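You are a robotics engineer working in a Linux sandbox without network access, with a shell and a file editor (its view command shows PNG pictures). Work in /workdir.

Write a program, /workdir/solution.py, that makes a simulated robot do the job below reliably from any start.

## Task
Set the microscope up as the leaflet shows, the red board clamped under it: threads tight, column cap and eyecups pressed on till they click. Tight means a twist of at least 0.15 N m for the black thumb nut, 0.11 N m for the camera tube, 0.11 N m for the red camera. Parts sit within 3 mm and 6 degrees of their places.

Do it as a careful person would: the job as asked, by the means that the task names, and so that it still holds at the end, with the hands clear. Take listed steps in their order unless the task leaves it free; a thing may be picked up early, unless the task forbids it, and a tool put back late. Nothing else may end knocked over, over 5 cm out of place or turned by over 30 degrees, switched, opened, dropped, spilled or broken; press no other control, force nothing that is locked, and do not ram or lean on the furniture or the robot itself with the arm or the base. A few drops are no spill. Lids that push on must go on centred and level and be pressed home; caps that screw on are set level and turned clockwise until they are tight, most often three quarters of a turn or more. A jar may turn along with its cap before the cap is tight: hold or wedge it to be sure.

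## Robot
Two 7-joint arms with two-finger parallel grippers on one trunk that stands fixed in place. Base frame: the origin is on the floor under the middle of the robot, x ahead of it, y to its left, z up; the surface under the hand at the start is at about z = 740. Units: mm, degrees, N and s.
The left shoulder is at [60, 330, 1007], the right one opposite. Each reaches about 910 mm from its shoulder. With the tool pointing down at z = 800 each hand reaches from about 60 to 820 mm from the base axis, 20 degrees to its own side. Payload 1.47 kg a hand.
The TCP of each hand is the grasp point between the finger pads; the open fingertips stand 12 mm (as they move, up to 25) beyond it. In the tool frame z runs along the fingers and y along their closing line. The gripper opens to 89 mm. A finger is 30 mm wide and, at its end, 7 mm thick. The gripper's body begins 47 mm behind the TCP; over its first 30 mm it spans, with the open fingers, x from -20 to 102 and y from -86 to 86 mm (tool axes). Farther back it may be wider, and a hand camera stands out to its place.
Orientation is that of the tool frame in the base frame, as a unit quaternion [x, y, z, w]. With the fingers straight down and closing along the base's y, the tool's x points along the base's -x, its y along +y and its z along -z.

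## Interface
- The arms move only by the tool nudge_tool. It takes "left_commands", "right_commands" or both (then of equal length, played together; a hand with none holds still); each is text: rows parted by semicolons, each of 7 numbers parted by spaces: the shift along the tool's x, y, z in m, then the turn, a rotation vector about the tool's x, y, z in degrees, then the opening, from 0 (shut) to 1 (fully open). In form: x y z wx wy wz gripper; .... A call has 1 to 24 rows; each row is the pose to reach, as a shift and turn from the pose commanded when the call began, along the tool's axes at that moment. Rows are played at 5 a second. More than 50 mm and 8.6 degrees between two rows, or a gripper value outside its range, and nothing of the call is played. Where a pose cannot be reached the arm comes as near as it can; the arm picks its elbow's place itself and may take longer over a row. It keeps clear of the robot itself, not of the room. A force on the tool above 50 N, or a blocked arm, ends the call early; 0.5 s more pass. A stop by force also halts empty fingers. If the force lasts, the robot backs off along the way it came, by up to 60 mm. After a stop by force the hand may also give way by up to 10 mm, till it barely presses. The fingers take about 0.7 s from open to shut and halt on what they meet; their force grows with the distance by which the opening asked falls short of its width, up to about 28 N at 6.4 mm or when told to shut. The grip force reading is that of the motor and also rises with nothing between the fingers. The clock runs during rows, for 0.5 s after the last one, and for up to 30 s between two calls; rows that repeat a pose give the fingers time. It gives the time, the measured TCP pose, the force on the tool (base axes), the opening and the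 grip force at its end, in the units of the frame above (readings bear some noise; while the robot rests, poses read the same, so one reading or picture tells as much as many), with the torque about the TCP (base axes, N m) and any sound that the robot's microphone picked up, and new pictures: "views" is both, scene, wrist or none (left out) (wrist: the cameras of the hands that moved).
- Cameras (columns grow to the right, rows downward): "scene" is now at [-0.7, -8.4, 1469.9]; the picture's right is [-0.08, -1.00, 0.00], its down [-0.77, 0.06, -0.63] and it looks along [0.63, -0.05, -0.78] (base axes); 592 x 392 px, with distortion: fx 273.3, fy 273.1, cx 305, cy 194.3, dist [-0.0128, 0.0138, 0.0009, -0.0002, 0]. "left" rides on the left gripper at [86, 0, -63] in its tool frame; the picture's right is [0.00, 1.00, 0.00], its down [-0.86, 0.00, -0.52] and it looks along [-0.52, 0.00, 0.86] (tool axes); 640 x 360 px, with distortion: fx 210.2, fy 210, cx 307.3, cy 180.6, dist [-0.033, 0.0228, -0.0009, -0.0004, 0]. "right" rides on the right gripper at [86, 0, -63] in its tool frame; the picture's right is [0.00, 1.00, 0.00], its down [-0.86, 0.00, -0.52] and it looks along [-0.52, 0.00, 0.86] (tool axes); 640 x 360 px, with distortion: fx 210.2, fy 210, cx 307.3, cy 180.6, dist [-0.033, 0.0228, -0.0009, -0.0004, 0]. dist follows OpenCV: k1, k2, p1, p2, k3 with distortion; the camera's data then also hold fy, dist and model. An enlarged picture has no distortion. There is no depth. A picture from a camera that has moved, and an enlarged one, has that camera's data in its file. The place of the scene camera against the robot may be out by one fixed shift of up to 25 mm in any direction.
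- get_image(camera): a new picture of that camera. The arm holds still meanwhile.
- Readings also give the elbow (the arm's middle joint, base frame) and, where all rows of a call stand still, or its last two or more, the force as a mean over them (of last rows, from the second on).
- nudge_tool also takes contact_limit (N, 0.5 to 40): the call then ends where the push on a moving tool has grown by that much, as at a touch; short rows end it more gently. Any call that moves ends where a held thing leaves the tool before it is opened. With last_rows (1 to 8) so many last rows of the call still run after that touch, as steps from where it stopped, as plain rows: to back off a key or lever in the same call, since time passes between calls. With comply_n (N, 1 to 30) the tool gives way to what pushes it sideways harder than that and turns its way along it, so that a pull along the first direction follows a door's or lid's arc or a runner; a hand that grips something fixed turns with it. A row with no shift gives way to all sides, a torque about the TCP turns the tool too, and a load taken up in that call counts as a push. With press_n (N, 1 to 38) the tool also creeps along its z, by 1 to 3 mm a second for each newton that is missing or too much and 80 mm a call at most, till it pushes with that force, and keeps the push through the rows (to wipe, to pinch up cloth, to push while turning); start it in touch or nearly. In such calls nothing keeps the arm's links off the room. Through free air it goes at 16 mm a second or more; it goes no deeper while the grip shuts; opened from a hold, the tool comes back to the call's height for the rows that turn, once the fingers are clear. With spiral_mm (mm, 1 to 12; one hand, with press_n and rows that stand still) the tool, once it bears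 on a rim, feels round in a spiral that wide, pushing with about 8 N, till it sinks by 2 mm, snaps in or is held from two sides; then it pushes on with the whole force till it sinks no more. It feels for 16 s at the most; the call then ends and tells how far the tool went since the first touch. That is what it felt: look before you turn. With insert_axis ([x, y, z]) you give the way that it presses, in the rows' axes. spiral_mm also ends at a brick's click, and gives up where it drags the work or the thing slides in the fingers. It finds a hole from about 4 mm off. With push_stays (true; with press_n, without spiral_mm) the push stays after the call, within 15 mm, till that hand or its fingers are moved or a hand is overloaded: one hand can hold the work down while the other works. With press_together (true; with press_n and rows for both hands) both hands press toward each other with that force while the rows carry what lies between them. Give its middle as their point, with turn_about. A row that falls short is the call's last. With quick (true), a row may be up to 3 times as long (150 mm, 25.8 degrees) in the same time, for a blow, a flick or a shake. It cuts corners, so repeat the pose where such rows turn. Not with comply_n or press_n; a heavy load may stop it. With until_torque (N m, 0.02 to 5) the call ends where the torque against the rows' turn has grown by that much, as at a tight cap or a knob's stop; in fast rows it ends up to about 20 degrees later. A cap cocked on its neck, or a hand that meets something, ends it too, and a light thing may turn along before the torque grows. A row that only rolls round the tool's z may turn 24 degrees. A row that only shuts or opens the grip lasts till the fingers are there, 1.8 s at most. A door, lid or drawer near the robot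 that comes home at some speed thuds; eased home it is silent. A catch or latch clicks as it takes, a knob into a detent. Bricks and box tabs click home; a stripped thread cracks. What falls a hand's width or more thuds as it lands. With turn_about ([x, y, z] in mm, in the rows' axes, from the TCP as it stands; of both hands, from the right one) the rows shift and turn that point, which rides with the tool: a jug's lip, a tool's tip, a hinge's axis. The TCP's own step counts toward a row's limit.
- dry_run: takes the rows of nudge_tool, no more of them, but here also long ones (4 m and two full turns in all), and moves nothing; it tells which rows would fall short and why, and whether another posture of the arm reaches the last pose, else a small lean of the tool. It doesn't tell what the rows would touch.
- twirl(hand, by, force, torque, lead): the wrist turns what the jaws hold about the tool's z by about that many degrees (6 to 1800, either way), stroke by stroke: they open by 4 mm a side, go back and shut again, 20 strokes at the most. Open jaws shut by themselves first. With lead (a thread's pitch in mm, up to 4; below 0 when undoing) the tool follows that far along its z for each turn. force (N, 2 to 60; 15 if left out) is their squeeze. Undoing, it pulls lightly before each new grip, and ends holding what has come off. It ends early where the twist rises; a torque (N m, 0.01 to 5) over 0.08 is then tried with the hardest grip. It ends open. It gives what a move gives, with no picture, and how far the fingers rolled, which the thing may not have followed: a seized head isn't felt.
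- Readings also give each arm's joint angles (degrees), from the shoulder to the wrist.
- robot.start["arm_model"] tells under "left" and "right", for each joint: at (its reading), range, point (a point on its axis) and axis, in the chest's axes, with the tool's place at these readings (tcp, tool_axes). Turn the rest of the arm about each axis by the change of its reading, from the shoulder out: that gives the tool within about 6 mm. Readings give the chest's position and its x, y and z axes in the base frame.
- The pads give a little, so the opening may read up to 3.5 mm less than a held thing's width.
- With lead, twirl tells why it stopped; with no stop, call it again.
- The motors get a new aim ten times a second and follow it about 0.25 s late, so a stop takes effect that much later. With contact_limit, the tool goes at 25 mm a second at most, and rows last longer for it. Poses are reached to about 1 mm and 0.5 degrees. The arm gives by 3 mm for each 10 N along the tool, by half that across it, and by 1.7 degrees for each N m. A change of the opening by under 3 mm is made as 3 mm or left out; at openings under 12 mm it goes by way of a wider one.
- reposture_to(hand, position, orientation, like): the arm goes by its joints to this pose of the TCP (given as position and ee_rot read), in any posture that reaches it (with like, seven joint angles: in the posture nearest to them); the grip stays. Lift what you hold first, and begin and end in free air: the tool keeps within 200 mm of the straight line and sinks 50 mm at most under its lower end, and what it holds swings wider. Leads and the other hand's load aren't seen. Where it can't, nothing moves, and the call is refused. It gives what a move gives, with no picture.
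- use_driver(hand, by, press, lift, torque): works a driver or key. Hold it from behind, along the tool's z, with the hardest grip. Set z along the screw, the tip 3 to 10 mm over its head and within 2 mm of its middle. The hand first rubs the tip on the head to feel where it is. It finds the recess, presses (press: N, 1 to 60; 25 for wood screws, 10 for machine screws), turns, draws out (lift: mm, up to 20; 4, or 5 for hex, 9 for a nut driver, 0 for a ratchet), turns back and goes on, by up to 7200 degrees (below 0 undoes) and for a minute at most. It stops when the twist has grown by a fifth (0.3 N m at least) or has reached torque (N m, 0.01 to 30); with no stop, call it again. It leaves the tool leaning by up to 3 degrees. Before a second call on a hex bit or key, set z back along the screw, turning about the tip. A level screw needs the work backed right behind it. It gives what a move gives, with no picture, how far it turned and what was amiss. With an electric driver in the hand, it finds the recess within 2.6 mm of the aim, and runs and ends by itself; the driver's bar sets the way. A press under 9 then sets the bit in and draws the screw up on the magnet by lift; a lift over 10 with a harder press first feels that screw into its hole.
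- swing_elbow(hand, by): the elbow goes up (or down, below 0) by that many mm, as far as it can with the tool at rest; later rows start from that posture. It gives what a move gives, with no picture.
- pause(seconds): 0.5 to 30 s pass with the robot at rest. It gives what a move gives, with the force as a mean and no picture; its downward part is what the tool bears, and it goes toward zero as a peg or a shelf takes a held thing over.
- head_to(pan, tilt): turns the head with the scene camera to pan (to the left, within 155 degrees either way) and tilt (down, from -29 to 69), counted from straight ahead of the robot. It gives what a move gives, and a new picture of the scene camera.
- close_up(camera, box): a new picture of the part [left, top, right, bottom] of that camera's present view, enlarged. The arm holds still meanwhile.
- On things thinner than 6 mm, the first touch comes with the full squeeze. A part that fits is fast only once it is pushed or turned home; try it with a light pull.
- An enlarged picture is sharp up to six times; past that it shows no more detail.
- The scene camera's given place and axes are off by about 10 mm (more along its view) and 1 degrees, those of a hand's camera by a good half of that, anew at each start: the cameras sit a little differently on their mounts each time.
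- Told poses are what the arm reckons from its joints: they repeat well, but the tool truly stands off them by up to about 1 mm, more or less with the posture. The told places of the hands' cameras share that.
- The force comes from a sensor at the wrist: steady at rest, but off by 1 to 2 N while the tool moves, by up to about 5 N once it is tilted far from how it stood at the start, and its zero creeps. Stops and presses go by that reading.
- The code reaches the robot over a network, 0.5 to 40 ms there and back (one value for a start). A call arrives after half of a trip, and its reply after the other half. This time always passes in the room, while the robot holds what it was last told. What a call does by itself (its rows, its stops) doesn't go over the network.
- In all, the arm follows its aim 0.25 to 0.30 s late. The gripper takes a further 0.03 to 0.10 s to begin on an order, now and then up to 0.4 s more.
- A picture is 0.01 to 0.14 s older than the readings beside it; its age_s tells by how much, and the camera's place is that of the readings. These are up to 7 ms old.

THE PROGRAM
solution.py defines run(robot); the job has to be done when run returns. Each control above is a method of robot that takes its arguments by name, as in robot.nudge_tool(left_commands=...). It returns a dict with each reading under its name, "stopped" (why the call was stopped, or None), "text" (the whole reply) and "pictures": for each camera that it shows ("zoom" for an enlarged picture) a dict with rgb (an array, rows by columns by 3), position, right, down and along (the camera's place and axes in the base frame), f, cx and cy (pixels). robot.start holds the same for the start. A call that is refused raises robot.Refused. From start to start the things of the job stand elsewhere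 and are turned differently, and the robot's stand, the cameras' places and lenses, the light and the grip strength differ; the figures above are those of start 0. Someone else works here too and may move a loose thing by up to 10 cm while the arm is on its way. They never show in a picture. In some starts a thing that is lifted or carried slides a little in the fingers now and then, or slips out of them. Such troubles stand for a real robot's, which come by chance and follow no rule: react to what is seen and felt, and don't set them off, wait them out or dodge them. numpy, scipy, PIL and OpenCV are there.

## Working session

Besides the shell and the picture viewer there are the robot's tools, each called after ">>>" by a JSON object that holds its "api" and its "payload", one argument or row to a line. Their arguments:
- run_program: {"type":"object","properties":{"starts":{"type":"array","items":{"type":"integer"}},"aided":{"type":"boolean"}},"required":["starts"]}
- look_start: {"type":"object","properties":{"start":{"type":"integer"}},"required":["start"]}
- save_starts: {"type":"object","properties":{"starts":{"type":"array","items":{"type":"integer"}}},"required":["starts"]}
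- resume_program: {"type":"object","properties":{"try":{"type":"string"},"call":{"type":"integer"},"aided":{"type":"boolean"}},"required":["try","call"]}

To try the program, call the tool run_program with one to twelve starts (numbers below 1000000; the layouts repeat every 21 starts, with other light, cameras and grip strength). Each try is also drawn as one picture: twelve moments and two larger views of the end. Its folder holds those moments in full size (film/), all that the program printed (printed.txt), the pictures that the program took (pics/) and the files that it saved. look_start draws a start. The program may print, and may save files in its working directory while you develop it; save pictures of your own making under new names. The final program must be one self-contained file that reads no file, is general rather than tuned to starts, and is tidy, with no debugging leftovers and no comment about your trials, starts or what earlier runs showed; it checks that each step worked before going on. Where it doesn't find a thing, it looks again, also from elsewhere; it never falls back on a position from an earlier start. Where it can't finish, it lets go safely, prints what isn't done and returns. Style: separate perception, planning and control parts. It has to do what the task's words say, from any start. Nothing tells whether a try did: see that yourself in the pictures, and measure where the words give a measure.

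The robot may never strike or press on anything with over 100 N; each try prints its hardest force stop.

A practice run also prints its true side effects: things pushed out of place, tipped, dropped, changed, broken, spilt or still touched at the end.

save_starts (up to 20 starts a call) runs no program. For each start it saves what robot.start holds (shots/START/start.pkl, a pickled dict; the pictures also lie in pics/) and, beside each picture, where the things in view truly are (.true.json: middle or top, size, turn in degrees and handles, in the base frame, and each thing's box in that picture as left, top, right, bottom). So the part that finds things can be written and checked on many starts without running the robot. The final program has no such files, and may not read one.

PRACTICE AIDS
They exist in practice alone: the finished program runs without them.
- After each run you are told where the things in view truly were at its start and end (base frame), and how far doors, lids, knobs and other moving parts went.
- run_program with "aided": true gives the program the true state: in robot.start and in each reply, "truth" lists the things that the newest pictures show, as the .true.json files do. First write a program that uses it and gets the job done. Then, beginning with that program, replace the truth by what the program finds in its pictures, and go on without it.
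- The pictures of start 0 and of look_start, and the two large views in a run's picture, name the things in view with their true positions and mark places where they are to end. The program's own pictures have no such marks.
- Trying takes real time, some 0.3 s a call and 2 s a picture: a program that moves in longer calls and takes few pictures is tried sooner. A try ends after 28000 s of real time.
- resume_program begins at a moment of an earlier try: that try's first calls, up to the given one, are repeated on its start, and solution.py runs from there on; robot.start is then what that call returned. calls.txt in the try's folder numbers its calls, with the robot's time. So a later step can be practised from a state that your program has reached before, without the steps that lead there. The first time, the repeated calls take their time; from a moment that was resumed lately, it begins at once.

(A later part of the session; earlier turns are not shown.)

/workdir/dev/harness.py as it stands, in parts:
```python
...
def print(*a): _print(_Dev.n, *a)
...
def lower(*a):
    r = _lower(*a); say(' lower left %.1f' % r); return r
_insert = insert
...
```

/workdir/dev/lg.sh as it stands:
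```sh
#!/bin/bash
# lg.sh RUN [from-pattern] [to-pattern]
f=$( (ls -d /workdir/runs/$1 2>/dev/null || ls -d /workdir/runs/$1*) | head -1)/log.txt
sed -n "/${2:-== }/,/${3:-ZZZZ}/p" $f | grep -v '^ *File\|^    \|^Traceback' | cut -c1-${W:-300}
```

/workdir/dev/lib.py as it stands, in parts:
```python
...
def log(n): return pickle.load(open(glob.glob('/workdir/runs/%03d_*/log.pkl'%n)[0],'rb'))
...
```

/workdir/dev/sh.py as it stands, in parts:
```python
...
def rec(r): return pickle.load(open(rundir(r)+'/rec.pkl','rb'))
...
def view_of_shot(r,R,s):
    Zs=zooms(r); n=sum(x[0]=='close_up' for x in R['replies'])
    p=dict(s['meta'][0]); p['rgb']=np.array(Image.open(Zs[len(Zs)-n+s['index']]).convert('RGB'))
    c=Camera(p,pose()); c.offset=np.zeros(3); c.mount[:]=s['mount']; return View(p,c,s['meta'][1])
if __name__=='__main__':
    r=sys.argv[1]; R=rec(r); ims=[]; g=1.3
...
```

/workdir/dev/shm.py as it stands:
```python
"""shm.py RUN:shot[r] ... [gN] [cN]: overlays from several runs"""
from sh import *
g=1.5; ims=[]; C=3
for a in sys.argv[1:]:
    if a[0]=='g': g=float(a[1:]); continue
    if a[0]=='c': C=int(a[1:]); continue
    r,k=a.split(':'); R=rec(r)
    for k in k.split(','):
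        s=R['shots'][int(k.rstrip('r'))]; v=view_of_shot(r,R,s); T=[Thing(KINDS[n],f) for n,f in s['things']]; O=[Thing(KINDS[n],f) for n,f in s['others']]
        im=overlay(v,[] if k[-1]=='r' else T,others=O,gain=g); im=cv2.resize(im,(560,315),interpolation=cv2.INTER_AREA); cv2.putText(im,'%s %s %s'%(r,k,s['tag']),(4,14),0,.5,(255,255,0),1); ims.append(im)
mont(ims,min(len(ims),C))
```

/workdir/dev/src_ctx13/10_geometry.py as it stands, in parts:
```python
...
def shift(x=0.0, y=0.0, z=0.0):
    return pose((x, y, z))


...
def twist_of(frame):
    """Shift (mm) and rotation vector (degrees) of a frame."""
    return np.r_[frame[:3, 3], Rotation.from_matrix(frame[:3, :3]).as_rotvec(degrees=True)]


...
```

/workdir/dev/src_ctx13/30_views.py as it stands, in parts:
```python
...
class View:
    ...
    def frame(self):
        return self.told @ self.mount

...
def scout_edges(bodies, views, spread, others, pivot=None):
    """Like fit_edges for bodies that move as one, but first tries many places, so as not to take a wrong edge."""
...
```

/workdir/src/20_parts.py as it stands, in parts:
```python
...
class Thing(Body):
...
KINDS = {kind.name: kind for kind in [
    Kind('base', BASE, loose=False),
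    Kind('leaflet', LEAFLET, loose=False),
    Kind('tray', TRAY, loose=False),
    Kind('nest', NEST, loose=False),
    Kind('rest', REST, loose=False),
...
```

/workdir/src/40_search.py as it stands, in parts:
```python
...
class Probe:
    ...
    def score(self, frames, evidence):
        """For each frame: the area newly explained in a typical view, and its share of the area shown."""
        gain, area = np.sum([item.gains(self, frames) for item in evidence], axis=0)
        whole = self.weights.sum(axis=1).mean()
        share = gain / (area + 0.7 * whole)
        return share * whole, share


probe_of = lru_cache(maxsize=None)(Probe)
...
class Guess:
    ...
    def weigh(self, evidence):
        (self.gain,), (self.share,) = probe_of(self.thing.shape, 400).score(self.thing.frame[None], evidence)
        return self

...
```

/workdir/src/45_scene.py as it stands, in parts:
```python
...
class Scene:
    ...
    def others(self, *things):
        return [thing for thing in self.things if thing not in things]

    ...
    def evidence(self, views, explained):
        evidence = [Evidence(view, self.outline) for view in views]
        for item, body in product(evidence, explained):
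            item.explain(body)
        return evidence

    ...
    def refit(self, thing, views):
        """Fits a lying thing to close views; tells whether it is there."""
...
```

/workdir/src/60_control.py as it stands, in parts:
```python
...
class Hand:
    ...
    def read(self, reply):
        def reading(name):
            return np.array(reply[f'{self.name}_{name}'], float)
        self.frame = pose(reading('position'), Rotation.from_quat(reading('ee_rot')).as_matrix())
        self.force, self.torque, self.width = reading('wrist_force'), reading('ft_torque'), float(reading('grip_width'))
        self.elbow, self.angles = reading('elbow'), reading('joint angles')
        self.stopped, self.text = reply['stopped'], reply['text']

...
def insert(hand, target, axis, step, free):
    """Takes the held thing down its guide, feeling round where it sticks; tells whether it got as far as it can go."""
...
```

```bash
cd /workdir/dev; export OMP_NUM_THREADS=1; for r in ../runs/024_* ../runs/028_*; do echo -n "$(basename $r) "; sed -n '/== tube/,/== left lamp/p' $r/log.txt | grep -E "^ stand|^ placed|lower left|^ insert|TRUTH" | sed -E 's/ shot [0-9]+//; s/ stand True base / B/; s/ -?0.0 -?0.0 / /; s/ placed /p/; s/ lower left / L/; s/ insert True / I/; s/ TRUTH.*(tube [^;]*).*/ \1/; s/ TRUTH.*//' | tr -d '\n' | cut -c1-420; echo; done; python3 shm.py 028_start34:176,177,178,179 c2
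```

```text
024_start0  L-0.7 B(601.4 -87.8 740.1 0.1) q(0.42)phead (0.4 0.5 -0.0 0.3 -0.5 -0.0) q(0.37) L3.2 I(0.2 0.5 3.2) B(600.2 -87.8 740.1 -0.1) q(0.38)ptube (0.2 0.7 -0.0 0.7 -0.0 -0.1) q(0.40) L3.1 I(0.1 -0.8 3.1)

024_start1  B(602.6 -38.5 740.0 -0.5) q(0.44)phead (1.0 -0.1 0.2 0.2 -1.0 -0.2) q(0.36) L5.4 I(-0.1 -0.1 5.4) B(602.9 -37.9 740.0 -0.6) q(0.45)ptube (-0.1 0.2 0.2 0.0) q(0.25) L2.4 I(0.2 -0.4 2.5)

024_start10  L0.9 L-1.4 B(601.1 -40.0 740.0 -0.0) q(0.46)phead (0.7 0.5 0.2 0.4 -1.5 -0.6) q(0.35) L6.3 I(-1.0 -0.2 6.2) B(602.7 -38.7 740.0 -0.6) q(0.40)ptube (-0.6 -0.7 0.0 -0.1 0.1 -0.0) q(0.42) L4.3 I(0.2 -0.3 4.3)

024_start12  B(602.0 61.5 740.0 -0.2) q(0.45)phead (-0.9 0.6 0.2 0.4 0.7 -0.2) q(0.42) L3.2 I(0.2 -0.6 3.2) B(601.4 62.0 740.0 -1.4) q(0.32 0.32 0.32)ptube (0.0 -0.0 -0.0 -0.0) q(0.00) L3.2 I(-0.6 -0.5 3.2)

024_start13 
024_start14  L1.6 L-1.0 B(602.7 60.3 740.0 -0.2) q(0.50)phead (-0.2 0.8 -0.1 0.6 0.4 -0.5) q(0.47) L3.0 I(0.5 -0.2 3.0) B(601.4 61.2 740.1 -0.5) q(0.37 0.37 0.37)ptube (0.3 -0.2 -0.0 -0.4 -0.0 -0.0) q(0.84) L0.7 I(0.4 -0.7 0.7)

024_start15 
024_start16  B(602.6 -138.6 739.8 0.0) q(0.46) L1.4 L-0.1 B(601.7 -139.1 739.9 0.5) q(0.40)phead (-0.4 0.1 -0.2 0.1 0.4 0.0) q(0.36) L2.8 I(0.8 0.3 2.8) B(600.5 -138.5 740.0 -0.5) q(0.43)ptube (0.9 -0.3 0.0 0.4 -0.8 0.2) q(0.41) L3.2 I(-1.0 -0.4 3.2)

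024_start2  L-2.3 B(601.5 -41.0 740.0 0.0) q(0.40)phead (1.1 1.2 0.5 0.8 -1.0 -0.0) q(0.36) L3.9 I(0.5 0.1 3.9) B(601.7 -40.8 740.0 -0.5) q(0.41)ptube (0.1 0.2 -0.0 0.1) q(0.38) L4.3 I(-0.1 -0.3 4.3)

024_start4  L-0.8 B(602.3 -140.8 740.0 -0.2) q(0.47)phead (0.9 0.0 0.1 0.1 -0.7 0.1) q(0.40) L2.6 I(0.1 0.1 2.6) B(603.1 -139.7 739.9 -1.2) q(0.39)ptube (1.2 0.1 0.0 0.8 -0.7 0.2) q(0.34) L5.2 I(-0.2 0.3 5.2)

024_start5 
024_start8 
028_start23  B(601.5 -39.7 739.8 -0.1) q(0.47) B(601.3 -38.3 740.0 0.3) q(0.38 0.38 0.38)phead (0.1 -0.3 0.1 -0.2 -0.0 0.0) q(0.36) L5.7 I(0.6 -0.4 5.7) B(600.7 -37.9 739.9 -0.0) q(0.39)ptube (-0.6 1.0 -0.0 0.5 0.2 -0.0) q(0.35) L3.1 I(-0.4 -0.4 3.1)

028_start24 
028_start27 
028_start28 
028_start29  L-0.2 B(602.4 -37.5 740.0 -0.4) q(0.45)phead (0.6 0.7 -0.2 0.4 -0.6 -0.0) q(0.41) L8.0 I(0.2 1.0 8.0) B(602.9 -36.7 740.0 -1.0) q(0.42)ptube (-0.5 -0.1 0.0 0.5 -0.4 -0.0) q(0.30) L3.3 I(-0.2 -0.9 3.3)

028_start30 
028_start32  L-0.3 B(600.8 57.8 739.9 -0.1) q(0.40) B(600.6 58.6 739.8 0.0) q(0.39) B(597.1 58.6 740.0 -0.4) q(0.40)phead (1.0 -0.9 0.1 -0.5 -1.8 1.2) q(0.36) L5.3 I(0.4 0.3 5.3) B(599.2 59.9 740.0 -0.7) q(0.41)ptube (-0.5 -0.5 0.0 -0.5 0.3 -0.0) q(0.39) L2.4 I(-0.6 -0.3 2.4)

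028_start34  L-1.5 B(602.2 59.7 739.7 -0.0) q(0.43) B(602.8 61.0 740.0 -0.2) q(0.37 0.37 0.37)phead (-0.2 -0.8 0.1 0.3 0.1 -1.1) q(0.43) L2.9 I(0.0 -0.6 2.9) B(605.5 62.2 740.0 -0.8) q(0.40)ptube (0.9 0.3 -0.0 -0.2 -0.2 -0.0) q(0.63) L4.2 I(0.2 -0.1 4.2) B(602.7 60.2 739.9 0.0) q(0.44) B(602.5 60.0 739.8 0.1) q(0.41) B(602.4 59.9 739.7 0.2) q(0.36 0.36 0.36) B(602.5 60.2 740.0 0.1) q(0.47) B(602.5 59.9 739.8 0.1) q(0.40)

028_start36 
028_start38  B(603.4 59.7 740.0 -0.1) q(0.45)phead (-1.2 -0.2 0.1 -0.1 0.4 0.4) q(0.30) L2.9 I(0.5 -0.0 2.9) B(601.4 62.2 740.0 -1.4) q(0.42)ptube (0.6 -0.7 0.0 -0.2 -0.3 0.0) q(0.60) L4.9 I(0.1 -0.5 4.9)

028_start39  L-0.1 B(601.1 60.4 740.0 0.5) q(0.44)phead (0.4 -0.6 0.1 0.0 0.5 -0.7) q(0.40) L3.3 I(0.4 0.2 3.3) B(602.0 60.9 740.0 -0.5) q(0.41)ptube (0.1 0.1 -0.1 0.0) q(0.49) L2.8 I(-0.7 -0.1 2.8)

028_start40  L0.1 B(602.6 -40.7 739.9 -0.1) q(0.43)phead (1.2 -0.8 0.3 0.3 -1.1 -1.0) q(0.38) L5.3 I(0.4 0.6 5.3) B(602.5 -39.5 739.9 -0.1) q(0.47) B(602.6 -39.5 739.6 -0.1) q(0.46) B(602.5 -39.3 739.9 -0.9) q(0.37 0.37 0.37)ptube (1.2 -0.1 -0.0 0.2 -0.4 0.0) q(0.42) L2.0 I(-0.5 -0.2 2.0)
```

View /tmp/m.png

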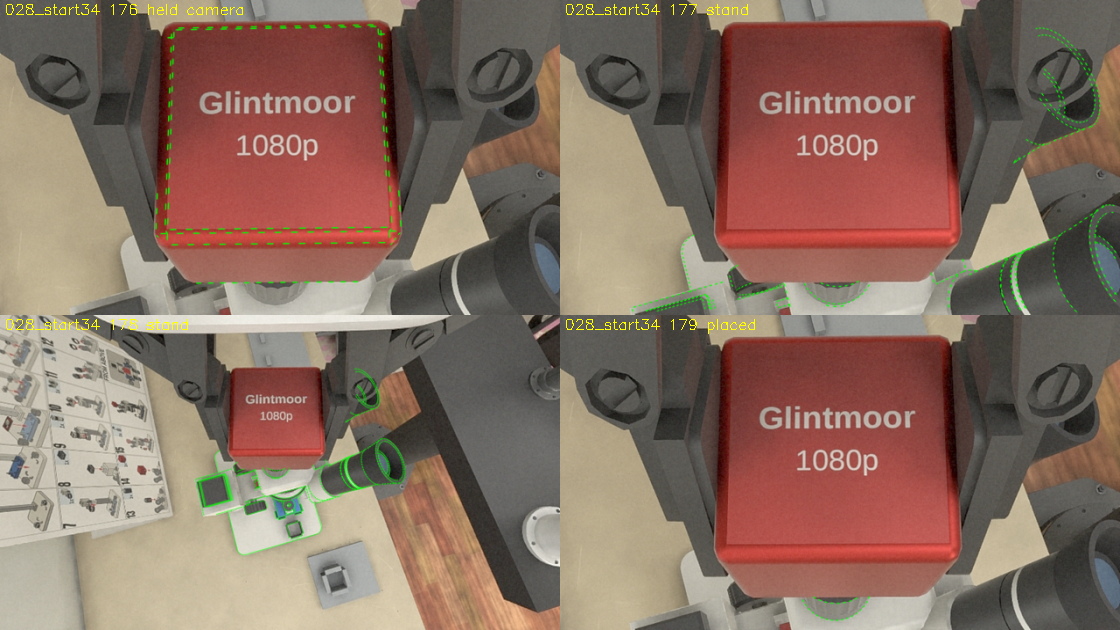

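```bash
cd /workdir/dev; export OMP_NUM_THREADS=1; grep TRUTH ../runs/028_start34/log.txt | tail -3 | cut -c1-700; cat > /tmp/t2.py <<'E'
import sys; sys.path.insert(0,'/workdir/dev')
from sh import *
np.set_printoptions(precision=2,suppress=True,linewidth=200)
R=rec('028_start34')
for i in (176,177,179):
    s=R['shots'][i]
    for n,f in s['things']:
        if n in('tube','camera','head','base'): print(i,s['tag'],n,twist_of(f),f[:3,2])
    if isinstance(s['prior'],np.ndarray): print('   prior',s['prior'][:3,3],s['prior'][:3,2])
for n in range(822,831):
    name,k,q=R['replies'][n]
    if 'right_position' in q and name!='close_up': print(n+1,name,np.array(q['right_position']),np.array(q['right_wrist_force']),q['right_grip_width'],q['text'].partition('heard')[2][:30], {a:b for a,b in k.items() if 'comm' not in a})
T=R['replies'][809][2].get('truth'); T=T['things'] if isinstance(T,dict) else T
print([(t['name'],t['centre']) for t in T])
E
python3 /tmp/t2.py
```

```text
 TRUTH holder 602,61,777 y90 t0; board 602,61,776 y-90 t0; clamp 603,104,780 y95 t1; clamp 601,18,780 y94 t1; sleeve 699,60,825 y-180 t0; arm 645,60,909 y-90 t1; body 609,61,915 y-91 t1; head 588,61,993 y-91 t1; eyepiece 549,31,1034 y-179 t31; eyepiece 549,92,1033 y164 t31; nut 602,17,791 y-161 t0; nut 602,105,791 y-82 t0; cap 699,60,953 y0 t0; eyecup 537,93,1055 y-136 t31
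 TRUTH holder 602,61,777 y90 t0; board 602,61,776 y-90 t0; clamp 603,104,780 y95 t1; clamp 601,18,780 y94 t1; sleeve 699,60,825 y180 t0; arm 645,60,909 y-90 t1; body 609,61,915 y-91 t1; head 588,61,993 y-92 t1; eyepiece 548,32,1033 y179 t31; eyepiece 550,93,1033 y163 t31; nut 602,17,791 y-161 t0; nut 602,105,791 y-82 t0; cap 699,60,953 y0 t0; eyecup 537,94,1055 y-138 t31
 TRUTH holder 602,61,777 y90 t0; board 602,61,776 y-90 t0; clamp 603,104,780 y95 t1; clamp 601,18,780 y94 t1; sleeve 699,60,825 y180 t0; arm 645,60,909 y-90 t1; body 609,61,915 y-91 t1; head 588,61,993 y-91 t1; eyepiece 548,31,1033 y-180 t31; eyepiece 549,93,1033 y162 t31; nut 602,17,791 y-161 t0; nut 602,105,791 y-82 t0; cap 699,60,953 y0 t0; eyecup 536,93,1055 y-139 t31
176 held camera camera [ 617.74   60.05 1078.9     2.26   -0.85  -16.01] [-0.02 -0.04  1.  ]
   prior [ 617.99   61.45 1079.96] [-0.01 -0.01  1.  ]
177 stand base [605.53  62.22 740.04  -0.    -0.    -0.76] [-0.  0.  1.]
177 stand head [601.7   63.24 948.88   0.63  -0.6   -1.41] [-0.01 -0.01  1.  ]
177 stand tube [ 617.88   61.85 1011.04    0.66   -0.64   -1.41] [-0.01 -0.01  1.  ]
179 placed tube [ 618.77   62.16 1011.04    0.5    -0.79   -1.41] [-0.01 -0.01  1.  ]
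   prior [ 617.88   61.85 1011.04] [-0.01 -0.01  1.  ]
824 nudge_tool [ 617.2   61.6 1093.2] [-0.7 -0.9 -0.7] 45.9  {'contact_limit': 8}
825 nudge_tool [ 617.7   60.7 1087.2] [ 0.  -0.7  1.4] 45.9  {'contact_limit': 5}
826 nudge_tool [ 616.8   62.4 1087.8] [-0.3 -0.8  1.4] 45.9  {'until_torque': 0.15}
827 nudge_tool [ 616.7   62.4 1086.7] [ 0.  -1.   0.9] 69.1  {}
828 nudge_tool [ 617.7   60.6 1086.7] [-0.9 -0.9  0.6] 69.1 : thud {}
829 nudge_tool [ 617.8   60.5 1086.6] [-0.9 -1.2  0.8] 0.0  {}
830 nudge_tool [ 617.8   60.5 1086.5] [-0.6 -1.1  0.9] 9.9  {}
831 nudge_tool [ 612.5   43.3 1133. ] [-0.5 -1.   0.6] 9.9  {'contact_limit': 15}
[('blue board holder', [602.0, 61.0, 777.0]), ('red logic board', [602.0, 61.0, 776.0]), ('toe clamp', [603.0, 104.0, 780.0]), ('toe clamp', [601.0, 18.0, 780.0]), ('height sleeve', [699.0, 60.0, 825.0]), ('focus arm', [645.0, 60.0, 909.0]), ('zoom body', [609.0, 61.0, 915.0]), ('binocular head', [588.0, 61.0, 993.0]), ('eyepiece', [548.0, 32.0, 1033.0]), ('eyepiece', [550.0, 93.0, 1033.0]), ('spot lamp', [472.0, -49.0, 787.0]), ('spot lamp', [659.0, -393.0, 787.0]), ('black thumb nut', [602.0, 17.0, 791.0]), ('black thumb nut', [602.0, 105.0, 791.0]), ('column cap', [699.0, 60.0, 953.0]), ('rubber eyecup', [537.0, 94.0, 1055.0])]
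```

```bash
cd /workdir/dev; export OMP_NUM_THREADS=1; cat > /tmp/t3.py <<'E'
import sys; sys.path.insert(0,'/workdir/dev')
from sh import *
import re
np.set_printoptions(precision=1,suppress=True,linewidth=200,floatmode='fixed',sign='+')
for d in sorted(glob.glob('/workdir/runs/02[0-48]_start*')):
    r=d.split('/')[-1]
    try: R=rec(r)
    except Exception: continue
    S=R['states']
    if 'camera' not in S or 'tube' not in S: continue
    def fr(st,n): return np.array(S[st]['things'][S[st]['placed'][n]][1])
    n0,n1=S['camera']['n'],S['left lamp']['n'] if 'left lamp' in S else 1e9
    sh=[s for s in R['shots'] if n0<s['n']<n1]
    pl=[s for s in sh if s['tag']=='placed' and s['things'][0][0]=='tube']; hd=[s for s in sh if s['tag']=='held camera' and pl and s['n']<=pl[-1]['n']]
    if not pl or not hd: continue
    top=lambda f:(f@shift(z=35))[:3,3]
    felt=top(fr('camera','tube')); seen=top(pl[-1]['things'][0][1]); dh=hd[-1]['things'][0][1][:3,3]-hd[-1]['prior'][:3,3]
    fin=fr('left lamp','camera')[:3,3] if 'left lamp' in S else felt*np.nan
    L=open(d+'/log.txt').read(); hands=[re.findall(r'plan [\d.]+s %s (\w+) w\d+ g(\d+)'%k,L)[-1] for k in('tube','camera')]
    print(r[:3],r[9:].ljust(2),'seen-felt',(seen-felt),'final-felt',(fin-felt)[:2],'final-seen',(fin-seen)[:2],'held',dh,hands)
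E
python3 /tmp/t3.py; grep -n "def level_with" -A8 ../src/10_geometry.py
```

```text
024 0  seen-felt [-1.0 +0.1 +0.0] final-felt [-0.9 -1.6] final-seen [+0.1 -1.7] held [-0.1 +0.6 +0.8] [('right', '7'), ('right', '14')]
024 1  seen-felt [+0.4 +0.8 -0.0] final-felt [+0.2 +0.8] final-seen [-0.2 -0.1] held [-0.4 -0.5 +0.4] [('right', '7'), ('right', '14')]
024 10 seen-felt [+1.1 +0.6 -0.1] final-felt [+0.6 -2.5] final-seen [-0.4 -3.1] held [+0.1 +0.1 -0.4] [('left', '21'), ('right', '14')]
024 12 seen-felt [-0.6 +0.2 -0.1] final-felt [-3.0 -1.5] final-seen [-2.3 -1.7] held [+0.3 +1.1 -1.1] [('left', '7'), ('right', '27')]
024 14 seen-felt [-1.0 +0.8 +0.1] final-felt [-0.7 -1.1] final-seen [+0.3 -2.0] held [-0.0 -0.3 -1.9] [('left', '7'), ('right', '27')]
024 16 seen-felt [-0.8 -0.3 +0.1] final-felt [-2.1 -1.7] final-seen [-1.2 -1.4] held [+0.6 +0.7 +0.6] [('right', '7'), ('right', '7')]
024 2  seen-felt [+0.3 +0.0 -0.1] final-felt [-0.7 -0.8] final-seen [-1.0 -0.8] held [-0.1 -0.1 +0.8] [('right', '7'), ('right', '14')]
024 4  seen-felt [+1.6 +0.5 -0.0] final-felt [-0.1 -1.3] final-seen [-1.7 -1.9] held [+0.1 -0.4 +0.1] [('right', '7'), ('right', '7')]
028 23 seen-felt [-1.1 +1.0 -0.1] final-felt [-2.0 -0.3] final-seen [-0.9 -1.3] held [+0.4 +0.8 +0.9] [('right', '7'), ('right', '14')]
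028 29 seen-felt [-0.3 +0.2 +0.0] final-felt [-0.2 -2.0] final-seen [+0.1 -2.3] held [+0.2 +0.5 +0.4] [('right', '14'), ('right', '14')]
028 32 seen-felt [+1.8 +1.0 +0.0] final-felt [+1.3 -0.1] final-seen [-0.5 -1.1] held [-0.2 +0.5 +0.8] [('left', '14'), ('right', '21')]
028 34 seen-felt [+3.6 +1.6 +0.0] final-felt [+nan +nan] final-seen [+nan +nan] held [-0.2 -1.4 -1.1] [('left', '7'), ('right', '90')]
028 38 seen-felt [-1.5 +1.6 +0.0] final-felt [-1.7 +1.4] final-seen [-0.2 -0.2] held [+0.6 +1.9 +2.5] [('left', '7'), ('right', '21')]
028 39 seen-felt [+0.9 +0.3 +0.0] final-felt [-0.7 -0.6] final-seen [-1.6 -0.9] held [-0.3 +0.2 -0.1] [('left', '7'), ('right', '21')]
028 40 seen-felt [+0.8 +1.1 +0.0] final-felt [-0.5 -0.4] final-seen [-1.3 -1.5] held [-0.1 +0.3 +0.3] [('right', '7'), ('right', '14')]
77:def level_with(frame, model):
78-    """The frame shifted along the model's z to the model's height."""
79-    return moved(frame, model[:3, 2] * ((model - frame)[:3, 3] @ model[:3, 2]))
80-
81-
82-def blend(first, second, share):
83-    return first @ frame_of(twist_of(inverse(first) @ second) * share)
84-
85-
```

```bash
cd /workdir/dev; export OMP_NUM_THREADS=1; grep -E "^==|TROUBLE|refit nut|plan|screw|survey" ../runs/028_start30/log.txt | sed -n '/== right nut/,$p' | sed -E 's/ survey .*(nut[^;]*;).*shot/ survey \1 shot/' | cut -c1-200 | uniq -f2 | head -50; for s in 34 32 23; do echo; sed -n '/== tube/,/== camera/p' ../runs/028_start$s/log.txt | grep -E "TROUBLE|refit tube|plan|survey" | sed -E 's/ survey .*(tube[^;]*;).*shot/ survey \1 shot/' | cut -c1-200 ; grep -m1 -o "tube([^;]*;" ../runs/028_start$s/log.txt; done
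```

```text
== right nut  call 242  real 850s
 plan 1.9s nut right w24 g0/0.3 (670,-315,740 l0 r179 o38)>(601,16,784 l0 r32 o31)
 refit nut True (668.9 -316.5 746.5) tilt 0.0 d (-1.1 -0.9 0.0) a0.0 q(0.79 0.58 0.56 0.43 0.78) shot 56
 refit nut True (668.6 -316.2 746.5) tilt 0.0 d (-0.3 0.3 -0.0) a0.0 q(0.71 0.73) shot 57
 screw 0.189 idle (-0.00 -0.01) calls 256-384 strokes 24 angle 90 went (-1.3 0.4 -6.9) twists -1 -3 1 -1 2 -1 2 1 2 -1 -2 -2 -3 -2 3 2 -1 -2 -6 6 8 9 11 11 10 14 15 15 14 14 14 13 13 14 17 18 22 31 21
== left nut  call 388  real 1122s
 plan 3.9s nut left w24 g0/0.3 (602,104,783 l0 r127 o31)>(602,104,783 l0 r127 o31)
 refit nut True (602.1 103.8 790.7) tilt 0.0 d (0.2 -1.1 0.6) a0.8 q(0.69 0.71) shot 62
 refit nut False (602.1 103.8 790.7) tilt 0.0 d (0.0 0.0 0.0) a0.0 q(0.00 0.12 0.00 0.24 0.16 0.42 0.34 0.33 0.24) shot 63
 !! TROUBLE it is not where it was
 survey 7s False 23 leaflet(958 -239 870) t0; tray(529 -228 747) t0; nest(528 281 752) t0; rest(739 443 749) t0; sleeve(483 142 795) t0; camera(785 -309 762) t0; lamp(759 -120 786) t0; zoom(874 118 79
 !! TROUBLE it is not found, or no hand can take it
 survey 14s False 23 leaflet(958 -239 870) t0; tray(529 -228 747) t0; nest(528 281 752) t0; rest(739 443 749) t0; sleeve(483 142 795) t0; camera(785 -309 762) t0; lamp(759 -120 786) t0; zoom(874 118 7
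 !! TROUBLE it is not found, or no hand can take it
 survey nut(751 461 757) t58; shot 131
 plan 5.2s nut None
 plan 4.4s nut left w24 g42/7.0 (750,455,753 l19 r238 o38)>(465,0,740 l42 r53 o38)
 plan 2.1s arm left w52 g22/0.9 (801,504,744 l20 r2 o66)>(482,55,740 l22 r104 o66)
 plan 4.4s nut None
 plan 4.0s nut left w24 g49/7.3 (750,455,753 l14 r241 o38)>(440,400,740 l49 r66 o38)
 refit nut False (751.0 460.6 757.4) tilt 57.6 d (0.0 0.0 0.0) a0.0 q(0.02 0.05 0.00 0.10 0.31 0.26 0.38 0.38 0.18) shot 135
 !! TROUBLE it is not where it was
 survey 29s False 24 leaflet(958 -239 870) t0; tray(529 -228 747) t0; nest(528 281 752) t0; rest(739 443 749) t0; sleeve(483 142 795) t0; camera(785 -309 762) t0; lamp(759 -120 786) t0; zoom(874 118 7
 plan 5.0s nut None
 refit nut True (666.4 456.1 758.1) tilt 71.2 d (-13.7 -17.9 5.8) a17.7 q(0.11 0.12 0.16 0.22 0.13 0.25 0.24 0.25 0.32) shot 156
 plan 9.7s nut left w24 g75/3.6 (660,456,755 l3 r167 o38)>(564,504,749 l30 r58 o38)
 refit nut False (666.4 456.1 758.1) tilt 71.2 d (0.0 0.0 0.0) a0.0 q(0.06 0.06 0.27 0.18 0.02 0.13 0.32 0.34 0.20) shot 157
 !! TROUBLE it is not where it was
 survey 8s False 23 leaflet(958 -239 870) t0; tray(529 -228 747) t0; nest(528 281 752) t0; rest(739 443 749) t0; sleeve(483 142 795) t0; camera(785 -309 762) t0; lamp(759 -120 786) t0; zoom(874 118 79
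 !! TROUBLE it is not found, or no hand can take it

 plan 3.5s tube left w29 g59/3.4 (470,400,754 l29 r172 o43)>(465,50,740 l59 r82 o43)
 refit tube True (491.0 397.5 754.4) tilt 90.0 d (-0.0 -2.5 0.0) a0.8 q(0.62 0.59) shot 143
 refit tube True (490.8 397.5 754.4) tilt 90.0 d (-0.3 0.0 0.0) a1.0 q(0.62 0.58) shot 144
 plan 1.5s tube left w29 g7/0.3 (465,50,740 l7 r248 o43)>(619,62,1011 l8 r206 o36)
 refit tube True (465.2 49.7 760.8) tilt 0.0 d (0.2 -0.3 0.0) a0.0 q(0.58 0.53) shot 146
 refit tube False (465.2 49.7 760.8) tilt 0.0 d (0.0 0.0 0.0) a0.0 q(0.19 0.35 0.20 0.21 0.21 0.21 0.51 0.21 0.25) shot 147
 !! TROUBLE it is not where it was
 survey 3s True 24 leaflet(937 -165 870) t0; tray(504 -271 748) t0; nest(527 281 752) t0; rest(705 486 748) t0; lamp(472 -50 786) t0; camera(671 -327 762) t0; lamp(657 -394 786) t0; tube(465 49 761) t
 plan 3.9s tube left w29 g7/0.8 (464,49,740 l8 r169 o43)>(615,61,1010 l8 r176 o36)
 refit tube True (465.0 49.6 760.8) tilt 0.0 d (0.5 0.2 0.0) a0.0 q(0.57 0.83 0.25 0.40 0.54) shot 168
 refit tube True (465.4 49.7 760.8) tilt 0.0 d (0.3 0.1 0.0) a0.0 q(0.55 0.55) shot 169
tube(825 92 754) t90;

 plan 4.8s tube left w29 g42/4.4 (724,257,754 l47 r107 o43)>(490,425,740 l42 r236 o43)
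 refit tube True (710.5 275.8 754.4) tilt 90.0 d (-4.0 -0.1 -0.0) a0.2 q(0.64 0.51) shot 146
 refit tube True (711.4 275.2 754.4) tilt 90.0 d (0.8 -0.7 -0.0) a0.3 q(0.53 0.58) shot 147
 plan 0.6s tube left w29 g14/1.1 (490,425,740 l15 r28 o43)>(613,60,1011 l13 r207 o36)
 refit tube True (489.8 425.7 760.8) tilt 0.0 d (-0.2 0.7 0.0) a0.0 q(0.64 0.58) shot 149
 refit tube False (489.8 425.7 760.8) tilt 0.0 d (0.0 0.0 0.0) a0.0 q(0.48 0.49 0.46 0.50 0.49 0.50 0.53 0.18 0.20) shot 150
 !! TROUBLE it is not where it was
 survey 6s True 24 leaflet(942 -245 870) t0; tray(516 -241 748) t0; rest(726 446 749) t0; nest(548 291 752) t0; lamp(436 -31 786) t0; lamp(603 -434 786) t0; camera(730 -353 762) t0; tube(490 423 761) 
 plan 0.7s tube left w29 g14/0.6 (490,422,740 l14 r23 o43)>(617,58,1011 l14 r222 o36)
 refit tube True (489.7 425.5 760.8) tilt 0.0 d (-0.6 2.8 0.0) a0.0 q(0.64 0.77 0.68 0.85 0.54) shot 171
 refit tube False (489.7 425.5 760.8) tilt 0.0 d (0.0 0.0 0.0) a0.0 q(0.43 0.39 0.42 0.41 0.42 0.42 0.47 0.17 0.23) shot 172
 !! TROUBLE it is not where it was
 survey 3s True 24 leaflet(942 -245 870) t0; tray(516 -241 748) t0; rest(726 446 749) t0; nest(548 291 752) t0; lamp(436 -31 786) t0; lamp(603 -434 786) t0; camera(730 -353 762) t0; tube(491 424 761) 
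 plan 0.6s tube left w29 g14/0.6 (490,424,740 l14 r29 o43)>(617,59,1011 l13 r206 o36)
 refit tube True (489.5 425.5 760.8) tilt 0.0 d (-1.5 1.5 0.0) a0.0 q(0.60 0.79 0.67 0.86 0.56) shot 197
 refit tube True (488.8 425.0 760.8) tilt 0.0 d (-0.7 -0.6 -0.0) a0.0 q(0.50 0.63) shot 198
tube(480 45 754) t90;

 plan 1.6s tube right w29 g7/0.3 (465,-25,740 l7 r171 o43)>(612,-37,1010 l8 r147 o36)
 refit tube True (463.4 -24.4 760.8) tilt 0.0 d (-1.6 0.6 0.0) a0.0 q(0.60 0.57) shot 162
 refit tube False (463.4 -24.4 760.8) tilt 0.0 d (0.0 0.0 0.0) a0.0 q(0.15 0.41 0.34 0.29 0.31 0.43 0.58 0.17 0.23) shot 163
 !! TROUBLE it is not where it was
 survey 3s True 24 tray(522 -332 748) t0; leaflet(938 -272 870) t0; rest(765 215 748) t0; nest(497 181 751) t0; camera(762 -403 762) t0; lamp(661 -416 786) t0; lamp(833 -246 786) t0; tube(465 -25 761)
 plan 2.9s tube right w29 g7/0.3 (464,-25,740 l7 r186 o43)>(614,-39,1010 l8 r147 o36)
 refit tube True (463.5 -23.9 760.8) tilt 0.0 d (-1.4 1.4 0.0) a0.0 q(0.59 0.85 0.28 0.46 0.55) shot 188
 refit tube True (464.3 -23.9 760.8) tilt 0.0 d (0.8 -0.0 -0.0) a0.0 q(0.51 0.52) shot 189
tube(821 -149 754) t90;
```

```bash
cd /workdir/dev; export OMP_NUM_THREADS=1; python3 shm.py 028_start30:62,63 028_start34:147 028_start32:149,150 028_start23:163 c3; cat > /tmp/t4.py <<'E'
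import sys; sys.path.insert(0,'/workdir/dev')
from sh import *
import lib
def replay(r,i,verbose=True):
    R=rec(r); s=R['shots'][i]; st=list(R['states'].values())[0]; sc=Scene(); sc.outline=np.array(st['outline'])
    f,n=s['prior']; th=Thing(KINDS[s['things'][0][0]],f.copy()); sc.things=[th]+[Thing(KINDS[a],b) for a,b in s['others']]
    V=[]
    for j in range(i-n+1,i+1):
        v=view_of_shot(r,R,R['shots'][j]); v.camera.table_colour=R['shots'][j]['colour']; V.append(v)
    if n>1: sc.sighted.add(th)
    ev=sc.evidence(V,sc.others(th)); t=Thing(th.kind,f.copy()); g=Guess(t,support=scout_edges([t],V,np.array((2.5,2.5,1.5,1.5,1.5,3)),sc.others(th))).weigh(ev)
    print(r,i,n,'support %.2f share %.2f gain %.0f'%(g.support,g.share,g.gain),'moved',(t.centre-th.centre).round(1),'each',[(round(float(probe_of(t.shape,400).score(t.frame[None],[e])[1][0]),2),round(scout_edges([Thing(th.kind,f.copy())],[e.view],np.array((2.5,2.5,1.5,1.5,1.5,3)),sc.others(th)),2)) for e in ev],sc.refit(th,V))
if __name__=='__main__':
  for r,i in (('028_start30',63),('028_start34',147),('028_start32',150),('028_start32',172),('028_start23',163)): replay(r,i)
E
python3 /tmp/t4.py; sed -n '/^class Evidence/,/^def climb/p' ../src/40_search.py
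```

```text
028_start30 63 2 support 0.48 share -0.10 gain -46 moved [0.1 0.1 0.2] each [(-0.1, np.float64(0.7)), (-0.06, np.float64(0.65))] False
028_start34 147 2 support 0.50 share 0.01 gain 15 moved [ 0.2 -0.1 -0.2] each [(-0.03, np.float64(0.58)), (0.05, np.float64(0.59))] False
028_start32 150 2 support 0.49 share 0.00 gain 3 moved [-1.  -1.2  0.3] each [(-0.01, np.float64(0.64)), (0.01, np.float64(0.65))] False
028_start32 172 2 support 0.49 share 0.01 gain 11 moved [-0.6 -0.8 -0.2] each [(0.1, np.float64(0.61)), (-0.08, np.float64(0.66))] False
028_start23 163 2 support 0.48 share -0.03 gain -31 moved [0.4 0.3 0.1] each [(-0.05, np.float64(0.61)), (0.02, np.float64(0.61))] False
class Evidence:
    """How well each paint fits each pixel of a view, and how well what has been found explains it."""

    SHRINK = 2

    def __init__(self, view, outline=None):
        self.view = view
        small = cv2.resize(view.rgb, tuple(view.size // self.SHRINK), interpolation=cv2.INTER_AREA)
        self.tones = tones(cv2.GaussianBlur(small.astype(np.float32), (0, 0), 0.5), view.camera.table_colour)
        self.tones[0] -= self.usual(0, self.match('table'), 40)
        self.fits = np.array([self.match(paint) for paint in PAINTS])
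        self.explained, self.tray = np.maximum(self.backdrop('table'), 0.3), self.backdrop('grey')
        self.fit('metal')[:] *= 0.85 - 0.3 * self.explained
        self.fit('mirror')[:] *= 0.85
        self.fit('dark')[:] = np.maximum(self.fit('dark'), 0.9 * self.fit('gloss'))
        self.depth = np.full(self.explained.shape, np.inf, np.float32)
        self.depth[[0, -1]] = self.depth[:, [0, -1]] = 0
        if outline is not None:
            self.explained[~self.patch(outline)] = 1.0
        for body in view.cover:
            self.explain(body)

    def match(self, paint):
        return np.prod([np.clip(np.minimum(tone - low, high - tone) / blur + 0.5, 0, 1)
                        for tone, (low, high), blur in zip(self.tones, PAINTS[paint], PAINT_BLUR)], axis=0)

    def usual(self, index, weight, reach):
        """The weighted mean of one tone round each pixel."""
        def smooth(image):
            return cv2.blur(cv2.blur(image, (reach, reach)), (reach, reach))
        mean = np.sum(weight * self.tones[index]) / (weight.sum() + 100)
        return (smooth(weight * self.tones[index]) + 0.02 * mean) / (smooth(weight) + 0.02)

    def backdrop(self, paint):
        """How much each pixel looks like the even surface of this paint round it, or like a shadow on it."""
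        brighter, bluer = (self.tones[index] - self.usual(index, self.fit(paint), 30) for index in (0, 1))
        misfit = (brighter / np.where(brighter > 0, 0.25, 0.4)) ** 2 + (bluer / 0.08) ** 2
        return np.exp(-misfit ** 2) * self.fit(paint)

    def fit(self, paint):
        return self.fits[list(PAINTS).index(paint)]

    def patch(self, points):
        """The pixels inside the convex hull of the points."""
        mask = np.zeros(self.explained.shape, np.uint8)
        pixels = (self.view.project(points) + 0.5) / self.SHRINK - 0.5
        hull = cv2.convexHull(np.round(pixels.clip(-2e4, 2e4) * 4).astype(np.int32))
        return cv2.fillConvexPoly(mask, hull, 1, shift=2) > 0

    def explain(self, body):
        """Enters a body that has been found, so that nothing else is seen in it or behind it."""
        for solid in body.shape.solids:
            corners = carry(body.frame, solid.corners())
            depths = carry(inverse(self.view.frame), corners)[:, 2]
            if depths.max() < 10:
                continue
            inside = self.patch(corners)
            around = cv2.dilate(inside.astype(np.uint8), np.ones((5, 5), np.uint8)) > 0
            fit = {'print': 1.0 - 0.4 * self.fit('dark'), 'grey': self.tray}.get(solid.paint, self.fit(solid.paint))
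            self.explained[around] = np.maximum(self.explained, fit)[around]
            if not solid.bore or solid.high - solid.low > 2 * solid.bore:
                self.depth[inside] = np.minimum(self.depth[inside], depths.max())

    def gains(self, probe, frames):
        """Area (mm2) by which the probe at each frame explains more of the view, and its area in view."""
        gain, area = np.zeros((2, len(frames)))
        view, (height, width) = self.view, self.explained.shape
        into = inverse(view.frame)
        centres = frames[:, :3, :3] @ probe.centre + frames[:, :3, 3]
        depths = carry(into, centres)[:, 2]
        border = -0.7 * probe.radius * view.focal / np.maximum(depths, 1)[:, None]
        shown = np.flatnonzero(view.holds(view.project(centres), border) & (depths > 20))
        lens = np.array([[view.focal, 0, view.middle[0] + 0.5], [0, view.focal, view.middle[1] + 0.5], [0, 0, 1]])
        lens[:2] /= self.SHRINK
        for chunk in np.array_split(shown, len(shown) * len(probe.paints) // 100000 + 1):
            column, row, depth = ((lens @ into[:3] @ frames[chunk]).astype(np.float32) @ probe.points).swapaxes(0, 1)
            depth = np.maximum(depth, 1)
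            pixel = ((row / depth).clip(0, height - 1).astype(np.int32) * width
                     + (column / depth).clip(0, width - 1).astype(np.int32))
            sight = np.einsum('nij,ni->nj', frames[chunk, :3, :3], view.eye - centres[chunk])
            weight, front = probe.weights[(sight @ Probe.SIGHTS.T).argmax(axis=1)], self.depth.take(pixel)
            better = self.fits.take(pixel + probe.paints * (height * width)) - self.explained.take(pixel)
            gain[chunk] = np.sum(weight * better * (depth < front), axis=1)
            area[chunk] = np.sum(weight * (front > 0), axis=1)
        return gain, area


class Probe:
    """A sample of a shape's surface, with the area that each point shows toward each side."""

    SIGHTS = unit([(np.cos(2.4 * k) * np.sqrt(1 - z * z), np.sin(2.4 * k) * np.sqrt(1 - z * z), z)
                   for k, z in enumerate(np.linspace(-0.99, 0.99, 120))])

    def __init__(self, shape, count, only=None):
        points, normals, paints = shape.skin
        names, totals = np.unique(paints[paints == only] if only else paints, return_counts=True)
        quotas = np.minimum(np.ceil(count * np.sqrt(totals) / np.sqrt(totals).sum()), totals).astype(int)
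        chosen = np.concatenate([self.spread(np.flatnonzero(paints == name), points + 3 * normals, quota)
                                 for name, quota in zip(names, quotas)])
        points, normals = points[chosen], normals[chosen]
        areas = np.repeat(totals / quotas, quotas) * shape.spacing ** 2
        facing = (self.SIGHTS @ normals.T).clip(min=0)
        for sight, row in zip(self.SIGHTS, facing):
            row[row > 0] *= ~shape.hides((points + 0.5 * normals)[row > 0], shape.centre + 1e4 * sight)
        self.weights = (facing * areas).astype(np.float32)
        self.points = np.c_[points, np.ones(len(points))].T.astype(np.float32)
        self.paints = np.array([list(PAINTS).index(paint) for paint in paints[chosen]], np.int32)
        self.centre, self.radius = shape.centre, shape.radius

    @staticmethod
    def spread(indices, points, count):
        """Some of the indices whose points lie far apart."""
        chosen, distance = [], np.full(len(indices), np.inf)
        for _ in range(count):
            chosen.append(indices[distance.argmax()])
            distance = np.minimum(distance, np.linalg.norm(points[indices] - points[chosen[-1]], axis=1))
        return chosen

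    def score(self, frames, evidence):
        """For each frame: the area newly explained in a typical view, and its share of the area shown."""
        gain, area = np.sum([item.gains(self, frames) for item in evidence], axis=0)
        whole = self.weights.sum(axis=1).mean()
        share = gain / (area + 0.7 * whole)
        return share * whole, share


probe_of = lru_cache(maxsize=None)(Probe)


def climb(shape, frame, evidence, spread, settle=None, axes=np.eye(3), points=400):
```

View /tmp/m.png

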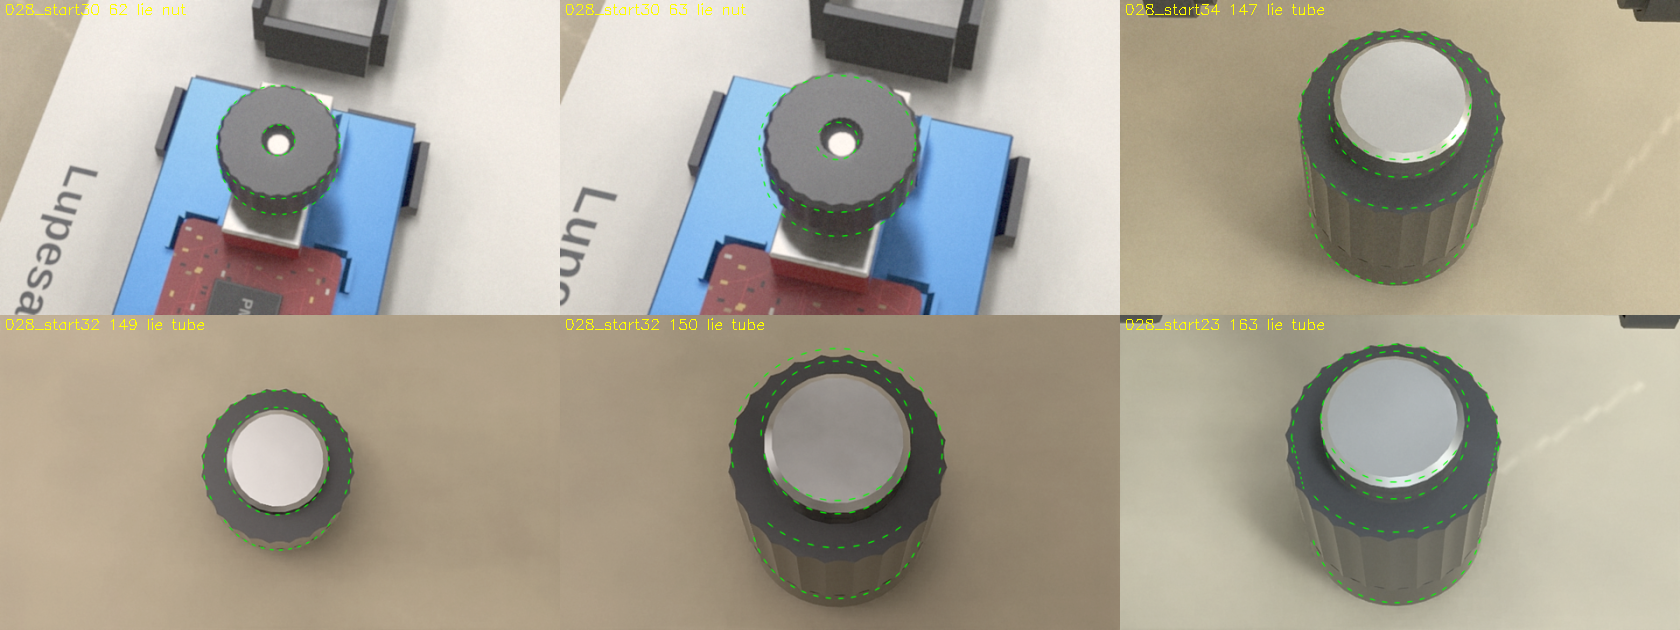

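```bash
cd /workdir/dev; export OMP_NUM_THREADS=1; W=330 ./lg.sh 028_start40 "== left lamp" "== right lamp" | grep -E -B1 "TROUBLE|^ plan|REFUSED|held" | grep -v "^--\|mounts\|^ survey" | sed -E 's/ T\([^)]*\)//' | cut -c1-330 | head -50
```

```text
== left lamp  call 1007  real 3069s
 plan 3.7s lamp left w24 g7/1.0 (484,-172,740 l7 r20 o38)>(603,56,759 l8 r292 o31)
  #1018 t1944 nudge l17 p(604.6 59.4 850.7) F(-0.9 -0.3 -1.3) w6.6 g28  
 held True (6.0 -0.0 13.9 0.0 -1.4 0.0) q(0.28 0.28 0.21 0.60) shot 240
 stand True base (602.2 -39.5 740.1 -0.0 0.0 -0.0) q(0.43) shot 242
 !! TROUBLE it has slid too far in the fingers
  #1023 t1963 nudge l14 p(482.5 -171.0 830.7) F(-1.0 -0.5 -1.5) w6.6 g28  
 held True (-3.8 0.0 4.4 -0.0 1.6 0.0) q(0.45 0.63) shot 243
 plan 3.9s lamp left w24 g7/1.0 (485,-171,740 l7 r20 o38)>(602,56,759 l7 r293 o31)
  #1069 t2065 nudge l24 p(462.0 51.1 889.8) F(-1.2 -0.4 -1.3) w24.1 g27  left hand out of reach, approached as far as the arm can: row 8 (row 8: joint 3, 7 at its end (1 is at the shoulder); short by 7.0 mm and 0.0 degrees)
 !! TROUBLE the arm did not get there
  #1070 t2068 nudge l8 p(485.6 -171.6 830.0) F(-0.8 -0.5 -1.1) w24.1 g28  
 held True (0.6 -0.1 -0.9 -0.0 -0.8 0.0) q(0.85) shot 266
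 plan 6.6s lamp left w24 g7/1.0 (485,-172,740 l8 r19 o38)>(602,56,759 l7 r293 o31)
  #1114 t2146 nudge l24 p(461.4 56.0 890.3) F(-1.0 -0.7 -1.6) w24.1 g28  left hand out of reach, approached as far as the arm can: row 9 (row 9: joint 3, 7 at its end (1 is at the shoulder); short by 31.0 mm and 1.0 degrees)
 !! TROUBLE the arm did not get there
  #1115 t2148 nudge l8 p(484.1 -171.6 831.8) F(-0.5 -0.3 -1.6) w24.1 g28  
 held True (0.2 -0.2 -0.8 -0.3 -0.8 0.1) q(0.85) shot 293
 plan 15.0s lamp left w24 g7/1.0 (485,-172,740 l7 r19 o38)>(602,56,759 l7 r293 o31)
  #1159 t2230 nudge l24 p(463.3 45.0 888.1) F(-1.0 -0.9 -1.9) w24.1 g28  left hand out of reach, approached as far as the arm can: row 8 (row 8: joint 3, 7 at its end (1 is at the shoulder); short by 13.0 mm and 0.0 degrees)
 !! TROUBLE the arm did not get there
  #1160 t2233 nudge l8 p(483.3 -171.5 829.6) F(-1.1 -0.5 -1.7) w24.1 g28  
 held True (0.1 -0.1 -1.0 0.0 -0.8 0.0) q(0.87) shot 320
 plan 17.4s lamp right w24 g7/0.3 (485,-172,740 l7 r235 o38)>(459,-2,740 l7 r189 o38)
  #1206 t2351 nudge r15 p(458.6 -3.8 823.8) F(-1.2 0.2 -0.3) w24.1 g28  
 held True (-1.0 -0.1 -0.5 -0.1 2.2 -0.1) q(0.63) shot 343
  #1213 t2364 repos r1 p(300.1 -480.0 1060.1) F(-1.5 -0.3 0.7) w38.1 g0  
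 plan 1.5s lamp left w24 g34/2.4 (459,-2,740 l34 r86 o38)>(602,56,759 l34 r283 o31)
  #1224 t2393 nudge l5 p(602.2 61.7 852.6) F(-0.7 -0.8 -1.6) w24.1 g28  
 held True (0.5 -0.1 -1.4 0.0 -0.4 0.0) q(0.54) shot 346
```

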